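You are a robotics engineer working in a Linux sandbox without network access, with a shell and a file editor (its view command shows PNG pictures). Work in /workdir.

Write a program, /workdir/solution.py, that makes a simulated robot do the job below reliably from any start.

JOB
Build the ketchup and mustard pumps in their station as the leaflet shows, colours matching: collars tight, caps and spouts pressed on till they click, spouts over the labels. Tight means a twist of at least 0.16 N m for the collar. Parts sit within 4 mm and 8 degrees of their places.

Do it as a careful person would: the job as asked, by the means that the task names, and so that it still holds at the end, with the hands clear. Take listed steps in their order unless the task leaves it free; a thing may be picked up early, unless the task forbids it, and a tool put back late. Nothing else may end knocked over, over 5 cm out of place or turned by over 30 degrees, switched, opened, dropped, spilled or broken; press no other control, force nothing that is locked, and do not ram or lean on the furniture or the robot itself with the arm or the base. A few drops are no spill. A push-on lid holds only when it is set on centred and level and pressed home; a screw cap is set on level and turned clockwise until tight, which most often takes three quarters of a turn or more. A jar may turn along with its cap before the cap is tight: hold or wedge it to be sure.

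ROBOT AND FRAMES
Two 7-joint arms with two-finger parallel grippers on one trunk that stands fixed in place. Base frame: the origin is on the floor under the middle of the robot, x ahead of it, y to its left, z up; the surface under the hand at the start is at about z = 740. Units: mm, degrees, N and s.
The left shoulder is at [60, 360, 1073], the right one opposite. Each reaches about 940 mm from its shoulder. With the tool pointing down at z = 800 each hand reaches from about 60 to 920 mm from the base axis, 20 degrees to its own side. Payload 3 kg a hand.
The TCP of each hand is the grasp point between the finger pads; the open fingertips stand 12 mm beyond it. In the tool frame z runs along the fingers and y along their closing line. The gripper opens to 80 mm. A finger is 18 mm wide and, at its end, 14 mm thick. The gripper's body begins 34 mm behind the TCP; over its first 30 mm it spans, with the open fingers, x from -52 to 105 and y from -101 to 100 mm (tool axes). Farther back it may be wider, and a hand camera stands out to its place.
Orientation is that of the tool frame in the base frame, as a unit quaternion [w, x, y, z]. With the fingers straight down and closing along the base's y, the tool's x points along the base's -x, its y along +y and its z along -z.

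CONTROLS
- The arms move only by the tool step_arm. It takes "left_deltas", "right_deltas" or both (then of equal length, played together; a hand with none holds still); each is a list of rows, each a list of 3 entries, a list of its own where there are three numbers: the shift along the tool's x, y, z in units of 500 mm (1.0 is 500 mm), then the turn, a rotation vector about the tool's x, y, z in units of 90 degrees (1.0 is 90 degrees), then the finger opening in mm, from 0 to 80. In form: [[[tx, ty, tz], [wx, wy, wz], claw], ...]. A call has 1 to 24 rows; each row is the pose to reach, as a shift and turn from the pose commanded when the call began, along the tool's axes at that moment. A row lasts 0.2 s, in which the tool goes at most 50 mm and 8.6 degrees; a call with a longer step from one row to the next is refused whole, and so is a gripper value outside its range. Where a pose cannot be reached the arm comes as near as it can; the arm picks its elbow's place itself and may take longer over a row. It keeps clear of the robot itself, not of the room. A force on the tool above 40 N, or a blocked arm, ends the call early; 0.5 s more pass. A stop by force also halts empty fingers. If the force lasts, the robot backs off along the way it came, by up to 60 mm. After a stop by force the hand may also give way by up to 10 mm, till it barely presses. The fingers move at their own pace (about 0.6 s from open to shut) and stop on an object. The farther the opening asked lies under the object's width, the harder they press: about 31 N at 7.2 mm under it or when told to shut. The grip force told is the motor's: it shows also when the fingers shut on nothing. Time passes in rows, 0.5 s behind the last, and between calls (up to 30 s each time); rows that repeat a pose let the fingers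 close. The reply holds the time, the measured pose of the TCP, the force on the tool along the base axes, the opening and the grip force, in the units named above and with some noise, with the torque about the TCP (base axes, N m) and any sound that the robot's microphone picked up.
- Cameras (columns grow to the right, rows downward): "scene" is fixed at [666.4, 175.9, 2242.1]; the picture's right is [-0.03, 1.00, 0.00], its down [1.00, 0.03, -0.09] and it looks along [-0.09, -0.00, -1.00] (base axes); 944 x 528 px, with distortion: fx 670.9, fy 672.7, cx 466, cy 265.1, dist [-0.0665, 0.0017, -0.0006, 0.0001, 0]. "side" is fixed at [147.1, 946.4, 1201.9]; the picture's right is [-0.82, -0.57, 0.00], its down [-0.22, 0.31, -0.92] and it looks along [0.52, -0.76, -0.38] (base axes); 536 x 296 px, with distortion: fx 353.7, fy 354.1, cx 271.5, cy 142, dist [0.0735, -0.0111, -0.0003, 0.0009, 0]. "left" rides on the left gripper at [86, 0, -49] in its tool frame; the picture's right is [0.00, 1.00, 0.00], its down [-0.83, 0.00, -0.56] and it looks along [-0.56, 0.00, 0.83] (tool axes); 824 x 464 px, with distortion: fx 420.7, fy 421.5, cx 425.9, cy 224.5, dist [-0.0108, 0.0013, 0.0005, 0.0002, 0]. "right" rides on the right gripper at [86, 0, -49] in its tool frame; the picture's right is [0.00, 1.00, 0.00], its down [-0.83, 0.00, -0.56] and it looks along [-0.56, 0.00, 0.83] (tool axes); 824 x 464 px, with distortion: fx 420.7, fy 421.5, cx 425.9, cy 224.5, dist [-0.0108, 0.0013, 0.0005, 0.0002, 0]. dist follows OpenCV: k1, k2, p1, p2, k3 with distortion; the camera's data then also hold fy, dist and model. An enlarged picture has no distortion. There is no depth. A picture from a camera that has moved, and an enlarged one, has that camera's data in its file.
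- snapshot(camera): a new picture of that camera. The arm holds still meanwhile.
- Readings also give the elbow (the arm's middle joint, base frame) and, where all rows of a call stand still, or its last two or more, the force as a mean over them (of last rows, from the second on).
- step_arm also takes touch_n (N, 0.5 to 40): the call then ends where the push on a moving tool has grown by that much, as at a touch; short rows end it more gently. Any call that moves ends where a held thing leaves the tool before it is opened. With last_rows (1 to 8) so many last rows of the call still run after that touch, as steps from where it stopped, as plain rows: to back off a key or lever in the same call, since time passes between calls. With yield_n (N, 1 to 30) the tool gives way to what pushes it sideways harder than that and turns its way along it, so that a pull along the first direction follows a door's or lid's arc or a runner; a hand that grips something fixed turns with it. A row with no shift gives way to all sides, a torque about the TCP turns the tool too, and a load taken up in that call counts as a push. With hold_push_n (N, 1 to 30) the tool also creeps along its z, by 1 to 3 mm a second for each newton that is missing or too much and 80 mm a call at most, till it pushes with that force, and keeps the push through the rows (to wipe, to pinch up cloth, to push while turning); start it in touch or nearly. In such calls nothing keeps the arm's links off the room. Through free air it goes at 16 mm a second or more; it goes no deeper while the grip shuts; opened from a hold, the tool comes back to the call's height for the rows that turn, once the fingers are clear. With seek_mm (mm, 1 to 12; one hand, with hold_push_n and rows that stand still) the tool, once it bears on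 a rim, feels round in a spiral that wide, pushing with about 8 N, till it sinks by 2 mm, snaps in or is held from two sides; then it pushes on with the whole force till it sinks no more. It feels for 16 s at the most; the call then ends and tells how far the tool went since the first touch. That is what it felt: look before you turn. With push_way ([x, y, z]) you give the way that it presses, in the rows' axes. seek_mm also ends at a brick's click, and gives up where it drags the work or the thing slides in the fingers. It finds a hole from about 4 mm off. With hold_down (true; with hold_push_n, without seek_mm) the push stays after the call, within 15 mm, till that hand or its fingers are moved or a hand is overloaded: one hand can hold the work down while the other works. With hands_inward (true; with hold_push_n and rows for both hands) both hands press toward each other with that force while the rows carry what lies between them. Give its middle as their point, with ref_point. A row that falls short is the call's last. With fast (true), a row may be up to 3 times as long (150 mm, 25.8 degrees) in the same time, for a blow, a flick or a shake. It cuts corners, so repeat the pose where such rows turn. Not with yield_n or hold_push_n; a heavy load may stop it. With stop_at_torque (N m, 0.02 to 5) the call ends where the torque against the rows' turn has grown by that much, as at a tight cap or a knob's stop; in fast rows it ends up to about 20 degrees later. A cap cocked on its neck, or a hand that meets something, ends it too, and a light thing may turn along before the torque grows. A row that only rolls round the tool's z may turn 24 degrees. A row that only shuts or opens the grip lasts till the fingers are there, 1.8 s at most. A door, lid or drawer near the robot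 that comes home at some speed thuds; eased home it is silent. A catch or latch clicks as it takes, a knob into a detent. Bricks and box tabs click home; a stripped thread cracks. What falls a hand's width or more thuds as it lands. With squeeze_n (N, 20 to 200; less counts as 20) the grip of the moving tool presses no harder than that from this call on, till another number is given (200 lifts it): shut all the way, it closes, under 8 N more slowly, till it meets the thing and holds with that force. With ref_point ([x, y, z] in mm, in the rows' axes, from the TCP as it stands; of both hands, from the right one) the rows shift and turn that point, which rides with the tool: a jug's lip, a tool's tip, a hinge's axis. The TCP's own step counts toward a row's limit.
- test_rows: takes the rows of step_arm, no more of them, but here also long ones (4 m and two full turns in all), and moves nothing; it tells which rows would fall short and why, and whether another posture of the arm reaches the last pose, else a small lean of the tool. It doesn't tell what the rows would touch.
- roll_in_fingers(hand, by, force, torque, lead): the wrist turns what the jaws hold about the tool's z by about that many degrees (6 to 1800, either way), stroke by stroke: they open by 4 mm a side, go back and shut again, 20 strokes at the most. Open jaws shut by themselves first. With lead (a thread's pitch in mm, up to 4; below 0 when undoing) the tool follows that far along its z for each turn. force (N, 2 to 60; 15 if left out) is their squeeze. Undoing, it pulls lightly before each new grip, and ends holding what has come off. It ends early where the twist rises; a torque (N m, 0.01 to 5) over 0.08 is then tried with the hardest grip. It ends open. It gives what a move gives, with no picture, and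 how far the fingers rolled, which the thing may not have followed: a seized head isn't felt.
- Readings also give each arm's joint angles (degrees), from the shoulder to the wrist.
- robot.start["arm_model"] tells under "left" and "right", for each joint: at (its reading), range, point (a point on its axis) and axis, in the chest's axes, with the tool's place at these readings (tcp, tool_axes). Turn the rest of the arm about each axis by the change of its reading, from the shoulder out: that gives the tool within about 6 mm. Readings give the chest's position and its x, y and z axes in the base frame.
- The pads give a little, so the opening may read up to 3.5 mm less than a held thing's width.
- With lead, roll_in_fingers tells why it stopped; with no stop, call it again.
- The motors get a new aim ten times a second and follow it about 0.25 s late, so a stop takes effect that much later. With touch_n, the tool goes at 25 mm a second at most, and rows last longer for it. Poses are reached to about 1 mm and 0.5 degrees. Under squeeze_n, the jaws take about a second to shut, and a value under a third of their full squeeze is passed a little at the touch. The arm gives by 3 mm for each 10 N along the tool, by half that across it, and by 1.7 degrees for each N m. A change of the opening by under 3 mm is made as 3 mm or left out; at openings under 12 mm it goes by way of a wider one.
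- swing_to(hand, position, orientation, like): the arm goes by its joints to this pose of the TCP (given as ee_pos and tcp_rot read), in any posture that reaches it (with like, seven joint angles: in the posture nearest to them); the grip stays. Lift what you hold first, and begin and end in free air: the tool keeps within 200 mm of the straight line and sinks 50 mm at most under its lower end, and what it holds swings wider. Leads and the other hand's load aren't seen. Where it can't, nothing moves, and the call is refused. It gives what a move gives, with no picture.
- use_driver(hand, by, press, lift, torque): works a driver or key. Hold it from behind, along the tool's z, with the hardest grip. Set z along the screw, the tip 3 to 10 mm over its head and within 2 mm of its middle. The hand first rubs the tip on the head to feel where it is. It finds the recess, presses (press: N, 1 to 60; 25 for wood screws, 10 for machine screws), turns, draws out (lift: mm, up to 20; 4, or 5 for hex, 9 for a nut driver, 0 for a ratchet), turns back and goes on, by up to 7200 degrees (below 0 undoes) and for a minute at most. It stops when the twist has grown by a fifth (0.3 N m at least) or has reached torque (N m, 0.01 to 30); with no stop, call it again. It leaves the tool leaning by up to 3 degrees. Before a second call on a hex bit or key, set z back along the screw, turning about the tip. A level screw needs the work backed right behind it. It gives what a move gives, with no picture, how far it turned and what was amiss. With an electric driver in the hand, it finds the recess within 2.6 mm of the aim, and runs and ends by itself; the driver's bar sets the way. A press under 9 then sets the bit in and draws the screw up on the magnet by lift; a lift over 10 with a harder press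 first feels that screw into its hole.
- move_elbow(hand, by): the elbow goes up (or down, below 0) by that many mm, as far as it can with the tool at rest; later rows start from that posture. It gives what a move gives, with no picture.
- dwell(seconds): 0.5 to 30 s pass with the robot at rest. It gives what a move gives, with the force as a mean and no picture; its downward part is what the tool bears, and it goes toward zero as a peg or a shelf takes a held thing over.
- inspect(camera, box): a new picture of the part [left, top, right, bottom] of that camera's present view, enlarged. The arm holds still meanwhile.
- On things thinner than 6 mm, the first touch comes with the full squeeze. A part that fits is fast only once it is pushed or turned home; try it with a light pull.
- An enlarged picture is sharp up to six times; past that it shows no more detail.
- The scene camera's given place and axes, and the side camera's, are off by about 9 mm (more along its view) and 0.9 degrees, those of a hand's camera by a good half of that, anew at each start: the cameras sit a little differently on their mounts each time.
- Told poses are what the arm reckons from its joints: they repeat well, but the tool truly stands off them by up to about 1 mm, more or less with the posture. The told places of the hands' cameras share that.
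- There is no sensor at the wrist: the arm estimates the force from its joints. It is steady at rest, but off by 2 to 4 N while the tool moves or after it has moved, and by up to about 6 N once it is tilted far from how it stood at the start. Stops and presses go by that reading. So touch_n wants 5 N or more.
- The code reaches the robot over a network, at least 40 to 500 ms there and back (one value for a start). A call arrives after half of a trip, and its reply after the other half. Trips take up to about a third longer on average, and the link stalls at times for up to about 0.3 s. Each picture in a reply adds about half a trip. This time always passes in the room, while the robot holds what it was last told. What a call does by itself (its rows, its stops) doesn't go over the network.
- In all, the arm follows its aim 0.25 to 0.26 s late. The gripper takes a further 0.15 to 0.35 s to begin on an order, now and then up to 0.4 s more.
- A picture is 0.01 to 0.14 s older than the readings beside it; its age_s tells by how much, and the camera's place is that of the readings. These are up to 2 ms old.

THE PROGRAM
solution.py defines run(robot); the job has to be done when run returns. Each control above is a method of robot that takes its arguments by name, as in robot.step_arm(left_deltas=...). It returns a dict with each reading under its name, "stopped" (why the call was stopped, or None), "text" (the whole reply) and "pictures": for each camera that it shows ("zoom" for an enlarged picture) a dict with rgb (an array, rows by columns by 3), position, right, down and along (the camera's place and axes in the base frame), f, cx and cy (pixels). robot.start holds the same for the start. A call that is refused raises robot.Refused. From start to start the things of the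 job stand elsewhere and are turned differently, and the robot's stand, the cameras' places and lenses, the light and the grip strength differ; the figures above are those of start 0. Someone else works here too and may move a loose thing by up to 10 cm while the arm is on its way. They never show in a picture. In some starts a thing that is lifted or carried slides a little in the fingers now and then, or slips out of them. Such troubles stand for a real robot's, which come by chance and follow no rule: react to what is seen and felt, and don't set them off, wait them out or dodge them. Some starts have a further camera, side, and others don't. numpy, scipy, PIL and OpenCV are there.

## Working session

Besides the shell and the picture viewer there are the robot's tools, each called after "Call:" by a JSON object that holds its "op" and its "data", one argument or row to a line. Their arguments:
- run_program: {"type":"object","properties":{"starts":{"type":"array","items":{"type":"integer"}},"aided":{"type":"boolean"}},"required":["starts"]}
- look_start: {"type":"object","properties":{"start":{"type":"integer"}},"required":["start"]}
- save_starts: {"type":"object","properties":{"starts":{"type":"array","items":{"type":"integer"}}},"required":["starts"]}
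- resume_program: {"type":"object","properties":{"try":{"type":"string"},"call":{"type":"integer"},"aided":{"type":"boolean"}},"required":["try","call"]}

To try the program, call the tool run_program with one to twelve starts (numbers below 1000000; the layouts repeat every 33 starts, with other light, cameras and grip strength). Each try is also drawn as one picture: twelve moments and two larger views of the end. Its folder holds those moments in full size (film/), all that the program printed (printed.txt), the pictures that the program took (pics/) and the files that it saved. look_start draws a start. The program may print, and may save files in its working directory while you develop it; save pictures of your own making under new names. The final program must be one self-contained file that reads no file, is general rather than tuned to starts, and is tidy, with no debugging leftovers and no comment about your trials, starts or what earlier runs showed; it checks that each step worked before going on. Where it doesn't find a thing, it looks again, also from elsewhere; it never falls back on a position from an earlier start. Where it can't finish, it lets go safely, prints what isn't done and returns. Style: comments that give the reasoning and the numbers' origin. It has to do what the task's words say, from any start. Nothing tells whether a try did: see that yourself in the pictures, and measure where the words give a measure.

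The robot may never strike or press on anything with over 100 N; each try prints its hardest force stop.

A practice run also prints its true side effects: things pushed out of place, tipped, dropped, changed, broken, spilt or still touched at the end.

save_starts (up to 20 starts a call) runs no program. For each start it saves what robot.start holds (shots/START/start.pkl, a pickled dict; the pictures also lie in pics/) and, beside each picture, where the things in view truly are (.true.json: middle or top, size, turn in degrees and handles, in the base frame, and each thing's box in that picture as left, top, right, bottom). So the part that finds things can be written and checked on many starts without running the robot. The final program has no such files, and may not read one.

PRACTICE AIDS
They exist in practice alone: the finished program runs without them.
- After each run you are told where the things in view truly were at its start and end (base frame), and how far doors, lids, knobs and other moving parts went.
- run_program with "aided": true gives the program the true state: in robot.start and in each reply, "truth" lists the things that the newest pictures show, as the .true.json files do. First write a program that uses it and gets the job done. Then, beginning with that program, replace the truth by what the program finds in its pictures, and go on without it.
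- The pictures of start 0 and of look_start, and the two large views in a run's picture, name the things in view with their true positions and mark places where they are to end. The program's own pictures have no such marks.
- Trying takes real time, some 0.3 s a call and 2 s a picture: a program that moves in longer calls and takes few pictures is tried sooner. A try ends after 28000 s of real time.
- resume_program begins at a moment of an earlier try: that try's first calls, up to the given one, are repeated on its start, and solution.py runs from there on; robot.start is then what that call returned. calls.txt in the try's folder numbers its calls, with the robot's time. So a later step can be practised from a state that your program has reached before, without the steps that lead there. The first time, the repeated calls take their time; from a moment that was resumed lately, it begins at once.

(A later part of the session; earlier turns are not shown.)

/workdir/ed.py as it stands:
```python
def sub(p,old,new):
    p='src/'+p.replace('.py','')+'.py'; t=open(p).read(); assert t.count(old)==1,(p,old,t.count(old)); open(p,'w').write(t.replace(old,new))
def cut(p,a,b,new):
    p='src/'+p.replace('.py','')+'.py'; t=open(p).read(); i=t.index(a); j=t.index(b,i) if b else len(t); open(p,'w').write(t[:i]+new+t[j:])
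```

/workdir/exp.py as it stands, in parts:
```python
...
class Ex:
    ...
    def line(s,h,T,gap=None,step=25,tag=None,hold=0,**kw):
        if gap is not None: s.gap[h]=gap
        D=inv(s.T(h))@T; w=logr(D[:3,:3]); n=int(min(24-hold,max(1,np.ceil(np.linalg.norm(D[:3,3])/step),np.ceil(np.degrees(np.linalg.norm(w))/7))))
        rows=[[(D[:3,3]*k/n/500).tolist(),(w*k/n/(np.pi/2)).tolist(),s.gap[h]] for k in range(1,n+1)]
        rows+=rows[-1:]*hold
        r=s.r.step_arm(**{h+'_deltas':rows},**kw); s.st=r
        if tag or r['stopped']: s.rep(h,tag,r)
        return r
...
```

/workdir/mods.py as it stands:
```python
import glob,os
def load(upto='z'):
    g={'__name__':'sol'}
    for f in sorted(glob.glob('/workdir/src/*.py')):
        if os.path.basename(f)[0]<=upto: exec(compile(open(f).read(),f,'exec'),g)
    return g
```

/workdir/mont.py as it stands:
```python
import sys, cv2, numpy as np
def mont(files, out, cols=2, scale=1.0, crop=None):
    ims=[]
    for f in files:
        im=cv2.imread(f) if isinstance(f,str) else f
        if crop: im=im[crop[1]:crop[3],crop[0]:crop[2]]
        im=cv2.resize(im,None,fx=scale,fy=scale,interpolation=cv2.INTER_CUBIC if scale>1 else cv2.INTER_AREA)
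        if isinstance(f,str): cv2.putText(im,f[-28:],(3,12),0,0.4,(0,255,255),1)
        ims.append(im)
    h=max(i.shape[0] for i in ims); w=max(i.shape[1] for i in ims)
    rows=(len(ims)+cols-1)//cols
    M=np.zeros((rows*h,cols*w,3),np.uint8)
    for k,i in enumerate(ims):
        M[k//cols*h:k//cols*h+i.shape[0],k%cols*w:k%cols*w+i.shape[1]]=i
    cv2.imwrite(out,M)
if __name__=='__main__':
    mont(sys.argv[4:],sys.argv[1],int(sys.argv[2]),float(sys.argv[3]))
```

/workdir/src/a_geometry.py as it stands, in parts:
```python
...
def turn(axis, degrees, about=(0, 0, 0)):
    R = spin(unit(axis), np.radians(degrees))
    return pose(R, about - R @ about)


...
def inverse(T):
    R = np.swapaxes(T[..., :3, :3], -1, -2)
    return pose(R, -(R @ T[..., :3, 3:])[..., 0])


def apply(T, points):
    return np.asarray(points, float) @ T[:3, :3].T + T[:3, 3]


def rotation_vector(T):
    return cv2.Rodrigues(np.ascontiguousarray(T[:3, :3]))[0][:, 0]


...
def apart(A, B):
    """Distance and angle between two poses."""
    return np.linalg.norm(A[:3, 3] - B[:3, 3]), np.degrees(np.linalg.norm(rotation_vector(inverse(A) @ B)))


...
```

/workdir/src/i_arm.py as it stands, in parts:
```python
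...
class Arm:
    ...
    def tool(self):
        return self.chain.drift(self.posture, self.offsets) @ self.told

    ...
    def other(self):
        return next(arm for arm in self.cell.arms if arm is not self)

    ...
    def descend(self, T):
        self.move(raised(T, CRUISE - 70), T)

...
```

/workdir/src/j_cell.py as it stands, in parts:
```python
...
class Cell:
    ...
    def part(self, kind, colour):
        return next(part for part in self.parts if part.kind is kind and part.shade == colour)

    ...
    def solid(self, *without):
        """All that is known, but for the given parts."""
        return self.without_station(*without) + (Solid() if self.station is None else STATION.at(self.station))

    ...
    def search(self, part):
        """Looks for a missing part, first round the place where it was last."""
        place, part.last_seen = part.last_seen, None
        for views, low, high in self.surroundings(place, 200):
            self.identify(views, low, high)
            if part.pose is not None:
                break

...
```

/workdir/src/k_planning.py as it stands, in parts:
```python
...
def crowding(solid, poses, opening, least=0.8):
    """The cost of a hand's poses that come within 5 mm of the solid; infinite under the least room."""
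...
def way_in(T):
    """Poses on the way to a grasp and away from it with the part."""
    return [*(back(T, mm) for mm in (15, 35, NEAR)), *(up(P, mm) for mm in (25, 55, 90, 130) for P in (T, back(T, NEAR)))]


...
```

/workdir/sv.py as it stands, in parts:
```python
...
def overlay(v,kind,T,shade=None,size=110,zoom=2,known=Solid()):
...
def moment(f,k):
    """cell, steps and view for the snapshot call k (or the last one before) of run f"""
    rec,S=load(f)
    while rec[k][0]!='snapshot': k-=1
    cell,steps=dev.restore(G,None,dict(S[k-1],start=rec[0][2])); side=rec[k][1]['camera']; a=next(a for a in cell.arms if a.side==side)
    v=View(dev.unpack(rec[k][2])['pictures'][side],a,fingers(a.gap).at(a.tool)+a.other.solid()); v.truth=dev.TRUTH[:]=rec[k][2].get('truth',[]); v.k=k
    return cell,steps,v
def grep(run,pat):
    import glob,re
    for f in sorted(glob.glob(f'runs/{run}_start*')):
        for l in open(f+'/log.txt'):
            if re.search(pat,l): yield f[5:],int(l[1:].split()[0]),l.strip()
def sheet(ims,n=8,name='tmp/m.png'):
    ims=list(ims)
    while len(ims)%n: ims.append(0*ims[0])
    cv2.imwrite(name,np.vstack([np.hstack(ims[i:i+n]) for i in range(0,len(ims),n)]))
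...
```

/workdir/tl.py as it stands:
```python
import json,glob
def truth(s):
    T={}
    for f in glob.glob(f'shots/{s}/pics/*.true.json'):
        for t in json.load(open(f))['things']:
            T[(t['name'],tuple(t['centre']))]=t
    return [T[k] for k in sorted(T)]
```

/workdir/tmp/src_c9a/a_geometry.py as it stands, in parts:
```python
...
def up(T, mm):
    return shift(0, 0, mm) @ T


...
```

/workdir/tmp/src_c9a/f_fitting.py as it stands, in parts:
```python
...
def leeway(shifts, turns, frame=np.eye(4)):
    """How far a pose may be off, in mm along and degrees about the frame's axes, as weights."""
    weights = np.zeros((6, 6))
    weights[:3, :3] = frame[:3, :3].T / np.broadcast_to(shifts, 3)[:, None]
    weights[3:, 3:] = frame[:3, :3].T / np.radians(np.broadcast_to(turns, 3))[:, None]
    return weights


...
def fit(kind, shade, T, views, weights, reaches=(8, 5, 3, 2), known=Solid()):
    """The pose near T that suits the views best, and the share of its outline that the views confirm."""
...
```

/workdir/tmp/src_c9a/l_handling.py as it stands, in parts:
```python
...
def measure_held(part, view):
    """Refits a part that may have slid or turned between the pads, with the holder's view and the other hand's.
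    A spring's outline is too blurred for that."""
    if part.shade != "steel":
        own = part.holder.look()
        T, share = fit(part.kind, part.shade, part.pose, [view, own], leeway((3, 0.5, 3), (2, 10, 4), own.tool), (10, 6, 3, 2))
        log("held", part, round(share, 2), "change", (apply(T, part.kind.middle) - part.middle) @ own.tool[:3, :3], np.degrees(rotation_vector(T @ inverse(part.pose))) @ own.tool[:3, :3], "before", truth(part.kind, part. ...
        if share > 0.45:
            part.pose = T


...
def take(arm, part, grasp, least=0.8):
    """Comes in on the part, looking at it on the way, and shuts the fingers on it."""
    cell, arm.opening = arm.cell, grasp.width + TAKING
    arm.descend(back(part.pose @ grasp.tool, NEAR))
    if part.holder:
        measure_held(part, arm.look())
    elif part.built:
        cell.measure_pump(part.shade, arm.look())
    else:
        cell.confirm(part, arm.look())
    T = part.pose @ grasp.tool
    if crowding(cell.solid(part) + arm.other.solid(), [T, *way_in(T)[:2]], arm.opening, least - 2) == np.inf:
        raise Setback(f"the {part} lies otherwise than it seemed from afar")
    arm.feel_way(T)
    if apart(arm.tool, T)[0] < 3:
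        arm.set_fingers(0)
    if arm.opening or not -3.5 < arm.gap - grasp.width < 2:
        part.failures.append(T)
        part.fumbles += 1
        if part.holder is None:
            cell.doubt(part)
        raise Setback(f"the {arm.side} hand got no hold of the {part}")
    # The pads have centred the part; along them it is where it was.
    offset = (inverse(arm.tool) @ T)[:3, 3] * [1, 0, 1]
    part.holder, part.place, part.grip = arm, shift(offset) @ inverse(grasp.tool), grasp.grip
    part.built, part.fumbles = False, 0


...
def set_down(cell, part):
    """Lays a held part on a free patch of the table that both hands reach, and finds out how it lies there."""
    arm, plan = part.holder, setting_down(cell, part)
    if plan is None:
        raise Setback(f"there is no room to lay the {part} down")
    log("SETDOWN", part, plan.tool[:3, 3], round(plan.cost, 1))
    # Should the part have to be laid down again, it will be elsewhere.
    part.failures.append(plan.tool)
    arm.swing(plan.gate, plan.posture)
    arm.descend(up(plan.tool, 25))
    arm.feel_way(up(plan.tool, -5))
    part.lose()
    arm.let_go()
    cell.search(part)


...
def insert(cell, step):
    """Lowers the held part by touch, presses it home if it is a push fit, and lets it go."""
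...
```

```bash
cd /workdir; cat > tmp/h1.py <<'E'
import sys; sys.path.insert(0,'.')
from sv import *
ims=[]
for f,k,l in list(grep('03[12]','held ')):
    sh=float(re.search(r'held \w+ \w+ ([\d.]+)',l)[1])
    if sh>0.62: continue
    cell,steps,own=moment(f,k); _,_,v=moment(f,k-2); part=next(p for p in cell.parts if p.holder)
    res=[]
    for a in (0,-20,20,-40,40,-60,60):
        T0=part.holder.tool@turn(Y,a)@part.place
        T,s=fit(part.kind,part.shade,T0,[v,own],leeway((3,.5,3),(2,10,4),own.tool),(10,6,3,2)); res.append((round(s,2),a,T))
    s,a,T=max(res,key=lambda r:r[0]); print(f,k,part,sh,[float(r[0]) for r in res],(apply(T, part.kind.middle) - part.middle) @ own.tool[:3, :3], np.degrees(rotation_vector(T @ inverse(part.pose))) @ own.tool[:3, :3])
    ims+=[overlay(w,part.kind,P) for w in (v,own) for P in (part.pose,T)]
sheet(ims,8)
E
python tmp/h1.py
```

```text
Traceback (most recent call last):
  File "/workdir/tmp/h1.py", line 5, in <module>
    sh=float(re.search(r'held \w+ \w+ ([\d.]+)',l)[1])
             ~~~~~~~~~~~~~~~~~~~~~~~~~~~~~~~~~~~~~^^^
TypeError: 'NoneType' object is not subscriptable
```

View /workdir/tmp/m.png

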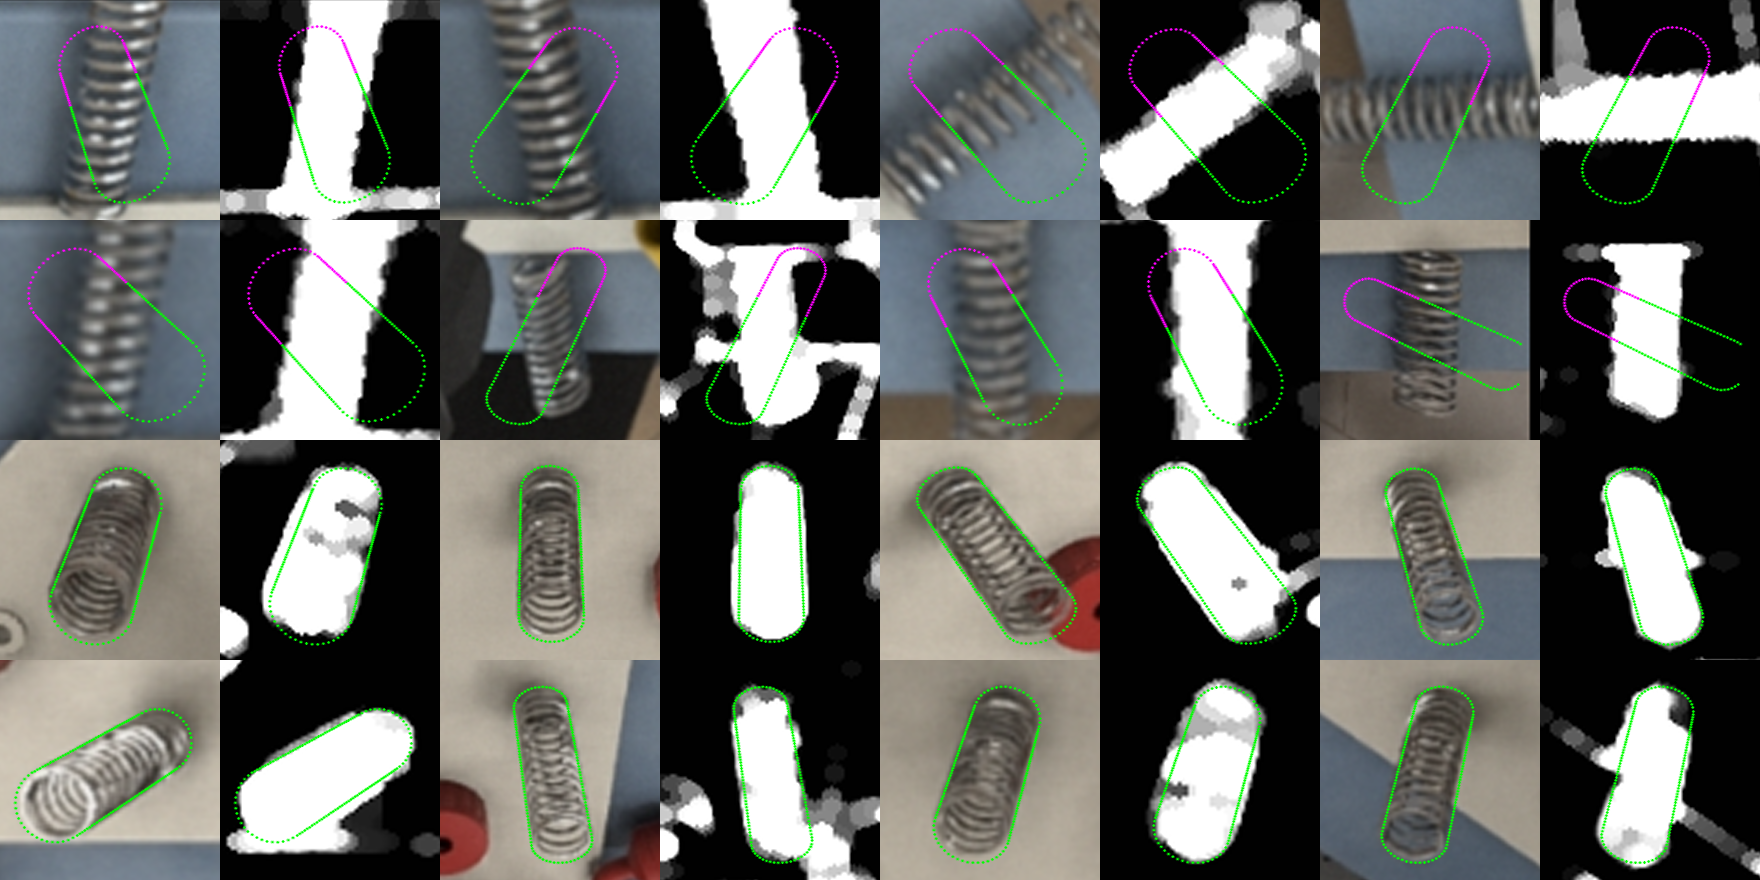

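```bash
cd /workdir; sed -i "s/grep('03\[12\]','held ')/grep('03[12]','s] held ')/" tmp/h1.py; python tmp/h1.py; grep -h "s\] held" runs/03[12]*/log.txt | awk '{print $6}' | sort | tr '\n' ' '
```

```text
031_start11 215 red plunger 0.55 [0.55, 0.56, 0.4, 0.26, 0.32, 0.23, 0.23] [-2.9  0.4  4.3] [ 0.2 -5.3  0.7]
031_start13 239 yellow plunger 0.57 [0.57, 0.55, 0.58, 0.33, 0.46, 0.1, 0.04] [-0.4  0.   1.2] [0.  1.5 0.6]
031_start8 819 yellow spout 0.49 [0.49, 0.19, 0.79, 0.21, 0.79, 0.19, 0.79] [-3.1 -0.   7.7] [ 9.8 23.6 -4. ]
032_start22 567 yellow spout 0.18 [0.18, 0.02, 0.06, 0.03, 0.14, 0.04, 0.62] [ 1.9  0.2 15.8] [ 4.4 64.9 -4. ]
032_start22 578 yellow spout 0.17 [0.17, 0.03, 0.06, 0.07, 0.17, 0.09, 0.27] [ 4.2 -0.  15.5] [ 0.4 63.2  0.6]
0.17 0.18 0.49 0.55 0.57 0.69 0.71 0.72 0.73 0.76 0.76 0.76 0.77 0.77 0.78 0.78 0.78 0.78 0.78 0.78 0.79 0.79 0.79 0.8 0.8 0.8 0.8 0.8 0.8 0.8 0.81 0.81 0.81 0.82 0.83 
```

View /workdir/tmp/m.png

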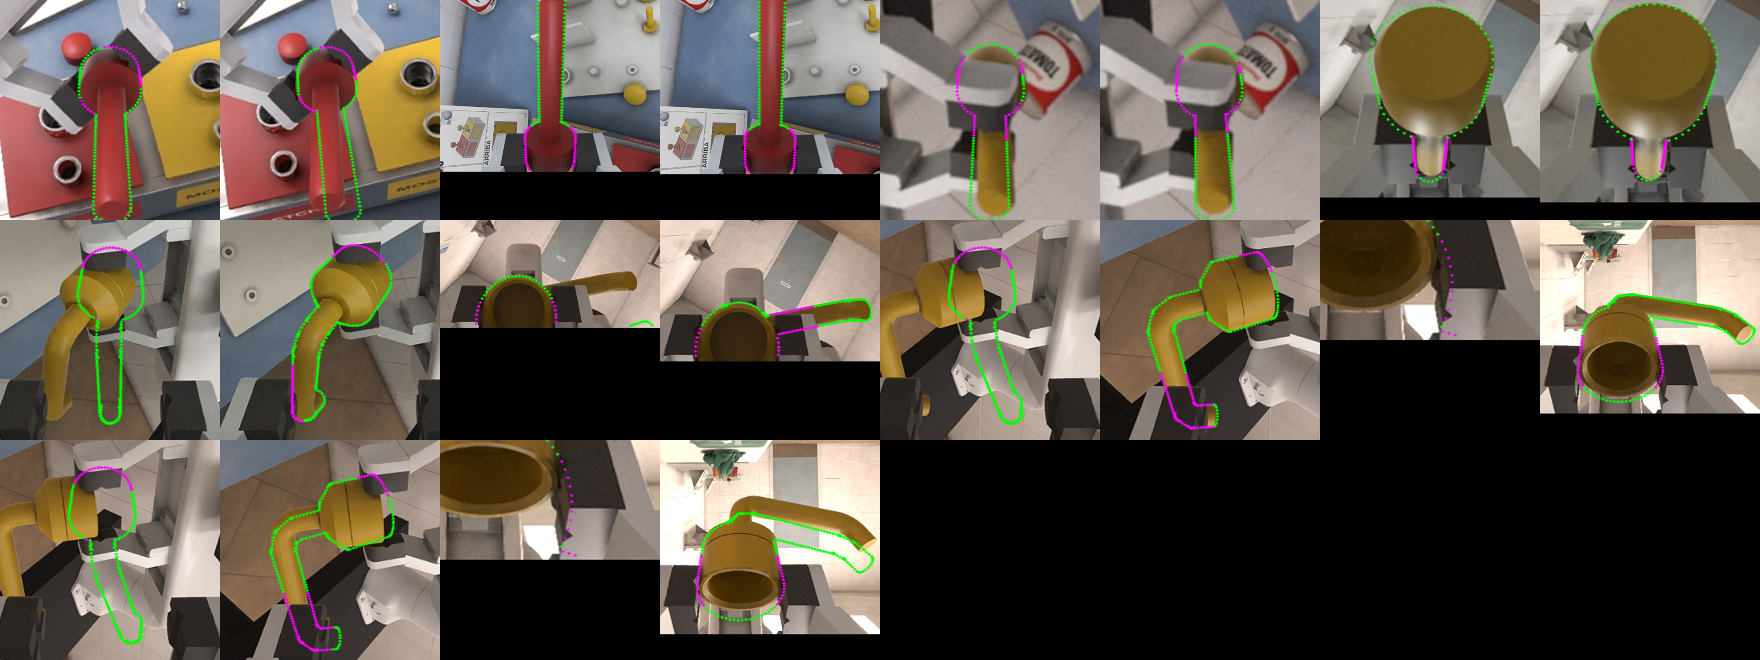

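```bash
cd /workdir; python - <<'E'
from ed import *
sub('l_handling.py','''        T, share = fit(part.kind, part.shade, part.pose, [view, own], leeway((3, 0.5, 3), (2, 10, 4), own.tool), (10, 6, 3, 2))
''','''        # Held by the pads' very ends, a part may swing a long way round their closing line.
        fits = [fit(part.kind, part.shade, own.tool @ turn(Y, swing, 5 * Z) @ part.place, [view, own],
                    leeway((3, 0.5, 3), (2, 10, 4), own.tool), (10, 6, 3, 2)) for swing in range(-80, 81, 20)]
        T, share = max(fits, key=lambda found: found[1] - apart(found[0], part.pose)[1] / 400)
''')
sub('l_handling.py','''    if crowding(cell.solid(part) + arm.other.solid(), [T, *way_in(T)[:2]], arm.opening, least - 2) == np.inf:''',
'''    if apart(arm.tool, T)[1] > 15 or crowding(cell.solid(part) + arm.other.solid(), [T, *way_in(T)[:2]], arm.opening, least - 2) == np.inf:''')
sub('l_handling.py','''    arm.descend(up(plan.tool, 25))
''','''    # The part may have swung down between the pads.
    arm.descend(up(plan.tool, 50))
''')
E
python build.py dev; cat build.py | head -40
```

```text
2314 lines
"""build.py [dev|final] [main file]: joins src/*.py into solution.py"""
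import glob,sys,re
mode=sys.argv[1]
text='\n\n'.join(open(f).read() for f in sorted(glob.glob('/workdir/src/*.py')))
if mode=='dev':
    if len(sys.argv)>2: text+='\n\n'+open(sys.argv[2]).read()
    text+="\n\n_run = run\n\n\ndef run(robot):\n    import sys\n    sys.path.insert(0, '/workdir')\n    import dev\n    dev.run(_run, robot, globals())\n"
else:
    text=re.sub(r'^ *log\(.*\n','',text,flags=re.M); assert 'log(' not in text.replace('np.log(','')
compile(text,'solution.py','exec'); open('/workdir/solution.py','w').write(text); print(len(text.splitlines()),'lines')
```

```bash
cd /workdir && ls && wc -l solution.py src/*.py && tail -40 solution.py
```

```text
__pycache__
build.py
calib_t.py
chk_hand.py
dev.py
ed.py
exp.py
exp2.py
kin.py
meas.py
mods.py
mont.py
pics
rect.py
rp.py
runs
sf2.py
shapefit.py
shots
show.py
solution.py
src
start0
sv.py
t1.py
t_cal.py
t_find.py
t_plan.py
t_views.py
t_world.py
tf.sh
tl.py
tmp
  2314 solution.py
   117 src/a_geometry.py
   124 src/b_kinematics.py
   126 src/c_solids.py
    81 src/d_shapes.py
   127 src/e_views.py
   160 src/f_fitting.py
   204 src/g_finding.py
    72 src/h_calibration.py
   244 src/i_arm.py
   209 src/j_cell.py
    42 src/j_steps.py
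   272 src/k_planning.py
   225 src/l_handling.py
    81 src/m_screwing.py
   129 src/m_tidying.py
    61 src/n_job.py
  4588 total


def carry_out(cell, step, hemmed):
    clear_away(cell, hemmed, step.part)
    put_in(cell, step)
    if step.kind is COLLAR:
        screw_down(cell, step)
    elif step.kind in (CAP, SPOUT):
        press_home(cell, step)


def run(robot):
    cell, steps = Cell(robot), leaflet_steps()
    # What three tours don't show is sought again when its turn comes.
    for _ in range(3):
        if cell.station is None or any(part.pose is None for part in cell.parts):
            cell.survey(cell.tour())
    if cell.station is not None:
        hemmed, detour = clearing_plan(cell)
        if detour:
            persevere(cell, "making room", clear_behind_station, detour)
        while steps and persevere(cell, steps[0].name, carry_out, steps[0], hemmed):
            steps.pop(0)
    for arm in cell.arms:
        with suppress(Setback):
            if arm.load:
                set_down(cell, arm.load)
        with suppress(Setback):
            arm.park()
    print("Not done: " + ", ".join(step.name for step in steps) if steps else "Both pumps are built.")


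_run = run


def run(robot):
    import sys
    sys.path.insert(0, '/workdir')
    import dev
    dev.run(_run, robot, globals())
```

```bash
cd /workdir; cat build.py; cat dev.py
```

```text
"""build.py [dev|final] [main file]: joins src/*.py into solution.py"""
import glob,sys,re
mode=sys.argv[1]
text='\n\n'.join(open(f).read() for f in sorted(glob.glob('/workdir/src/*.py')))
if mode=='dev':
    if len(sys.argv)>2: text+='\n\n'+open(sys.argv[2]).read()
    text+="\n\n_run = run\n\n\ndef run(robot):\n    import sys\n    sys.path.insert(0, '/workdir')\n    import dev\n    dev.run(_run, robot, globals())\n"
else:
    text=re.sub(r'^ *log\(.*\n','',text,flags=re.M); assert 'log(' not in text.replace('np.log(','')
compile(text,'solution.py','exec'); open('/workdir/solution.py','w').write(text); print(len(text.splitlines()),'lines')
"""Development only: records every call with its reply, and replays such a record."""
import pickle,sys,cv2,time,traceback,numpy as np,os
def pack(r):
    r=dict(r)
    if 'pictures' in r: r['pictures']={k:dict(p,rgb=cv2.imencode('.png',p['rgb'],[cv2.IMWRITE_PNG_COMPRESSION,1])[1]) for k,p in r['pictures'].items()}
    return r
def unpack(r):
    r=dict(r)
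    if 'pictures' in r: r['pictures']={k:dict(p,rgb=cv2.imdecode(p['rgb'],1)) for k,p in r['pictures'].items()}
    return r
NOW=[0,0.0]
import fcntl,ctypes
HELD=[]; LIBC=ctypes.CDLL('libc.so.6')
def lock():
    # at most three programs compute at a time, which bounds the memory
    while not HELD:
        for k in range(3):
            f=open(f'/tmp/devlock{k}','w')
            try: fcntl.flock(f,fcntl.LOCK_EX|fcntl.LOCK_NB); HELD.append(f); return
            except OSError: f.close()
        import select; select.select([],[],[],0.05)
def unlock():
    LIBC.malloc_trim(0)
    while HELD: HELD.pop().close()
TRUTH=[]; LIVE={}
NAMES={'body':'pump body','ball':'valve ball','cap':'plunger cap'}
CEN={'body':(0,0,-33.5),'ball':(0,0,0),'spring':(0,0,0),'plunger':(0,0,37.5),'collar':(0,0,9),'cap':(0,0,11),'spout':(0,-25.5,25.5)}
def truth(kind,T,frame=None):
    c=T[:3,:3]@CEN[kind.name]+T[:3,3]; C=[t for t in TRUTH if t['name']==NAMES.get(kind.name,kind.name)]
    if not C: return ''
    t=min(C,key=lambda t:np.linalg.norm(t['centre']-c)); e=c-t['centre']; tilt=np.degrees(np.arccos(np.clip(T[2,2],-1,1)))
    if frame is not None: e=e@frame[:3,:3]
    return f"ERR {e} tilt {tilt:.0f}/{t.get('tilt')}"+(f" yaw {np.degrees(np.arctan2(T[1,0],T[0,0])):.0f}/{t.get('yaw')}" if kind.name in('body','spout') else '')
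class Recorder:
    def __init__(s,robot):
        s.robot=robot; s.start=robot.start; s.Refused=robot.Refused; s.f=open('rec.pkl','wb'); pickle.dump(('start',{},pack(s.start)),s.f)
    def __getattr__(s,name):
        def call(**kw):
            if 'cell' in LIVE:
                S=state(LIVE['cell'],LIVE.get('steps',[]))
                if S['room'] is LIVE.get('room'): S['room']=None
                else: LIVE['room']=S['room']
                with open('states.pkl','ab') as f: pickle.dump((NOW[0],S),f)
            try:
                unlock()
                try: r=getattr(s.robot,name)(**kw)
                finally: lock()
            except s.Refused as e:
                pickle.dump((name,kw,str(e)),s.f); s.f.flush(); NOW[0]+=1; print('refused',name,e,file=open('log.txt','a')); raise
            if r.get('truth'): TRUTH[:]=r['truth']
            if name=='step_arm': r.pop('pictures',None)
            pickle.dump((name,kw,pack(r)),s.f); s.f.flush(); NOW[0]+=1; NOW[1]=r.get('time',NOW[1]); return r
        return call
def records(folder):
    out=[]
    with open(folder+'/rec.pkl','rb') as f:
        while True:
            try: out.append(pickle.load(f))
            except (EOFError,pickle.UnpicklingError): return out
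class End(BaseException): pass
class Replay:
    class Refused(Exception): pass
    def __init__(s,folder,upto=10**9): s.rec=records(folder); s.start=unpack(s.rec[0][2]); s.k=0; s.upto=upto; NOW[:]=0,0.0
    def __getattr__(s,name):
        def call(**kw):
            s.k+=1
            if s.k>=min(len(s.rec),s.upto): raise End('end of record')
            n,k,r=s.rec[s.k]; NOW[0]=s.k
            if n!=name: raise End(f'diverged at {s.k}: {name} instead of {n}')
            if isinstance(r,str): raise s.Refused(r)
            NOW[1]=r.get('time',NOW[1]); return unpack(r)
        return call
def run(main,robot,g):
    f=open('log.txt','a',buffering=1); real=print; t0=time.time(); cv2.setNumThreads(1)
    def log(*a,**k): real(f'[{NOW[0]} {NOW[1]:.0f}s]',*a,file=f)
    said=[]
    def both(*a,**k):
        log('PRINT',*a); real(*a); said.append(str(a))
        if sum('nowhere' in x for x in said)>=2 or NOW[1]>2300: raise End('cut short in dev')
    np.set_printoptions(precision=1,suppress=True,linewidth=170); g['log']=log; g['truth']=truth; g["print"]=both
    C,L=g['Cell'],g['leaflet_steps']
    def steps(): x=L(); LIVE.setdefault('steps',list(x)); return x
    g['Cell']=lambda r:LIVE.setdefault('cell',C(r)); g['leaflet_steps']=steps
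    try: main(Recorder(robot))
    except End as e: real(e)
    except BaseException: log(traceback.format_exc()); raise
    finally:
        unlock(); import resource; log('real %.0f s, cpu %.0f s, rss %d MB'%(time.time()-t0,time.process_time(),resource.getrusage(0).ru_maxrss/1024))
def state(c,steps):
    P=c.parts
    return dict(reading={k:v for k,v in c.reading.items() if k not in('pictures','truth','text')},room=c.room.pieces,shades=list(c.room.shades),station=c.station,low=c.low,high=c.high,
      arms=[(a.camera,a.offsets,a.opening) for a in c.arms],parts=[(p.place,None if p.holder is None else c.arms.index(p.holder),0 if p.grip is None else -1-p.kind.grips.index(p.grip),p.built,p.clicked) for p in P],
      steps=[(None if t.part is None else P.index(t.part),t.turned) for t in steps])
def states(folder):
    """state after call k (as it was when call k+1 began)"""
    out={}; room=None
    with open(folder+'/states.pkl','rb') as f:
        while True:
            try: k,S=pickle.load(f)
            except (EOFError,pickle.UnpicklingError): return out
            room=S['room']=S['room'] or room; out[k]=S
def restore(g,robot,S=None):
    """cell and steps from a state; without one, from the tmp/state*.pkl that is nearest to robot.start"""
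    import glob
    from types import SimpleNamespace
    if S is None:
        def off(S): return sum(np.abs(np.subtract(S['reading'][k],robot.start[k])).sum() for k in('left_ee_pos','right_ee_pos','time'))
        S=min((pickle.load(open(p,'rb')) for p in glob.glob('/workdir/tmp/state*.pkl')),key=off)
    cell=g['Cell'](SimpleNamespace(start=S['start'])); cell.reading=S['reading'] if robot is None or 'left_ee_pos' not in robot.start else robot.start
    if robot is not None: cell.robot=robot
    cell.room=g['Solid'](*S['room'],shades=S['shades']); cell.station,cell.low,cell.high=S['station'],S['low'],S['high']
    for a,v in zip(cell.arms,S['arms']): a.camera,a.offsets,a.opening=v
    for p,(place,h,w,p.built,p.clicked) in zip(cell.parts,S['parts']): p.place,p.holder,p.grip=place,None if h is None else cell.arms[h],None if w==0 else p.kind.grips[-1-w] if w<0 else [q for q in p.kind.grips if q.width==w][-1]
    steps=g['leaflet_steps']()
    for t,(k,t.turned) in zip(steps,S['steps']): t.part=None if k is None else cell.parts[k]
    return cell,steps
def state_at(folder,k):
    with open(folder+'/rec.pkl','rb') as f: start=pickle.load(f)[2]
    return dict(states(folder)[k],start={n:v for n,v in start.items() if n!='pictures'})
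```

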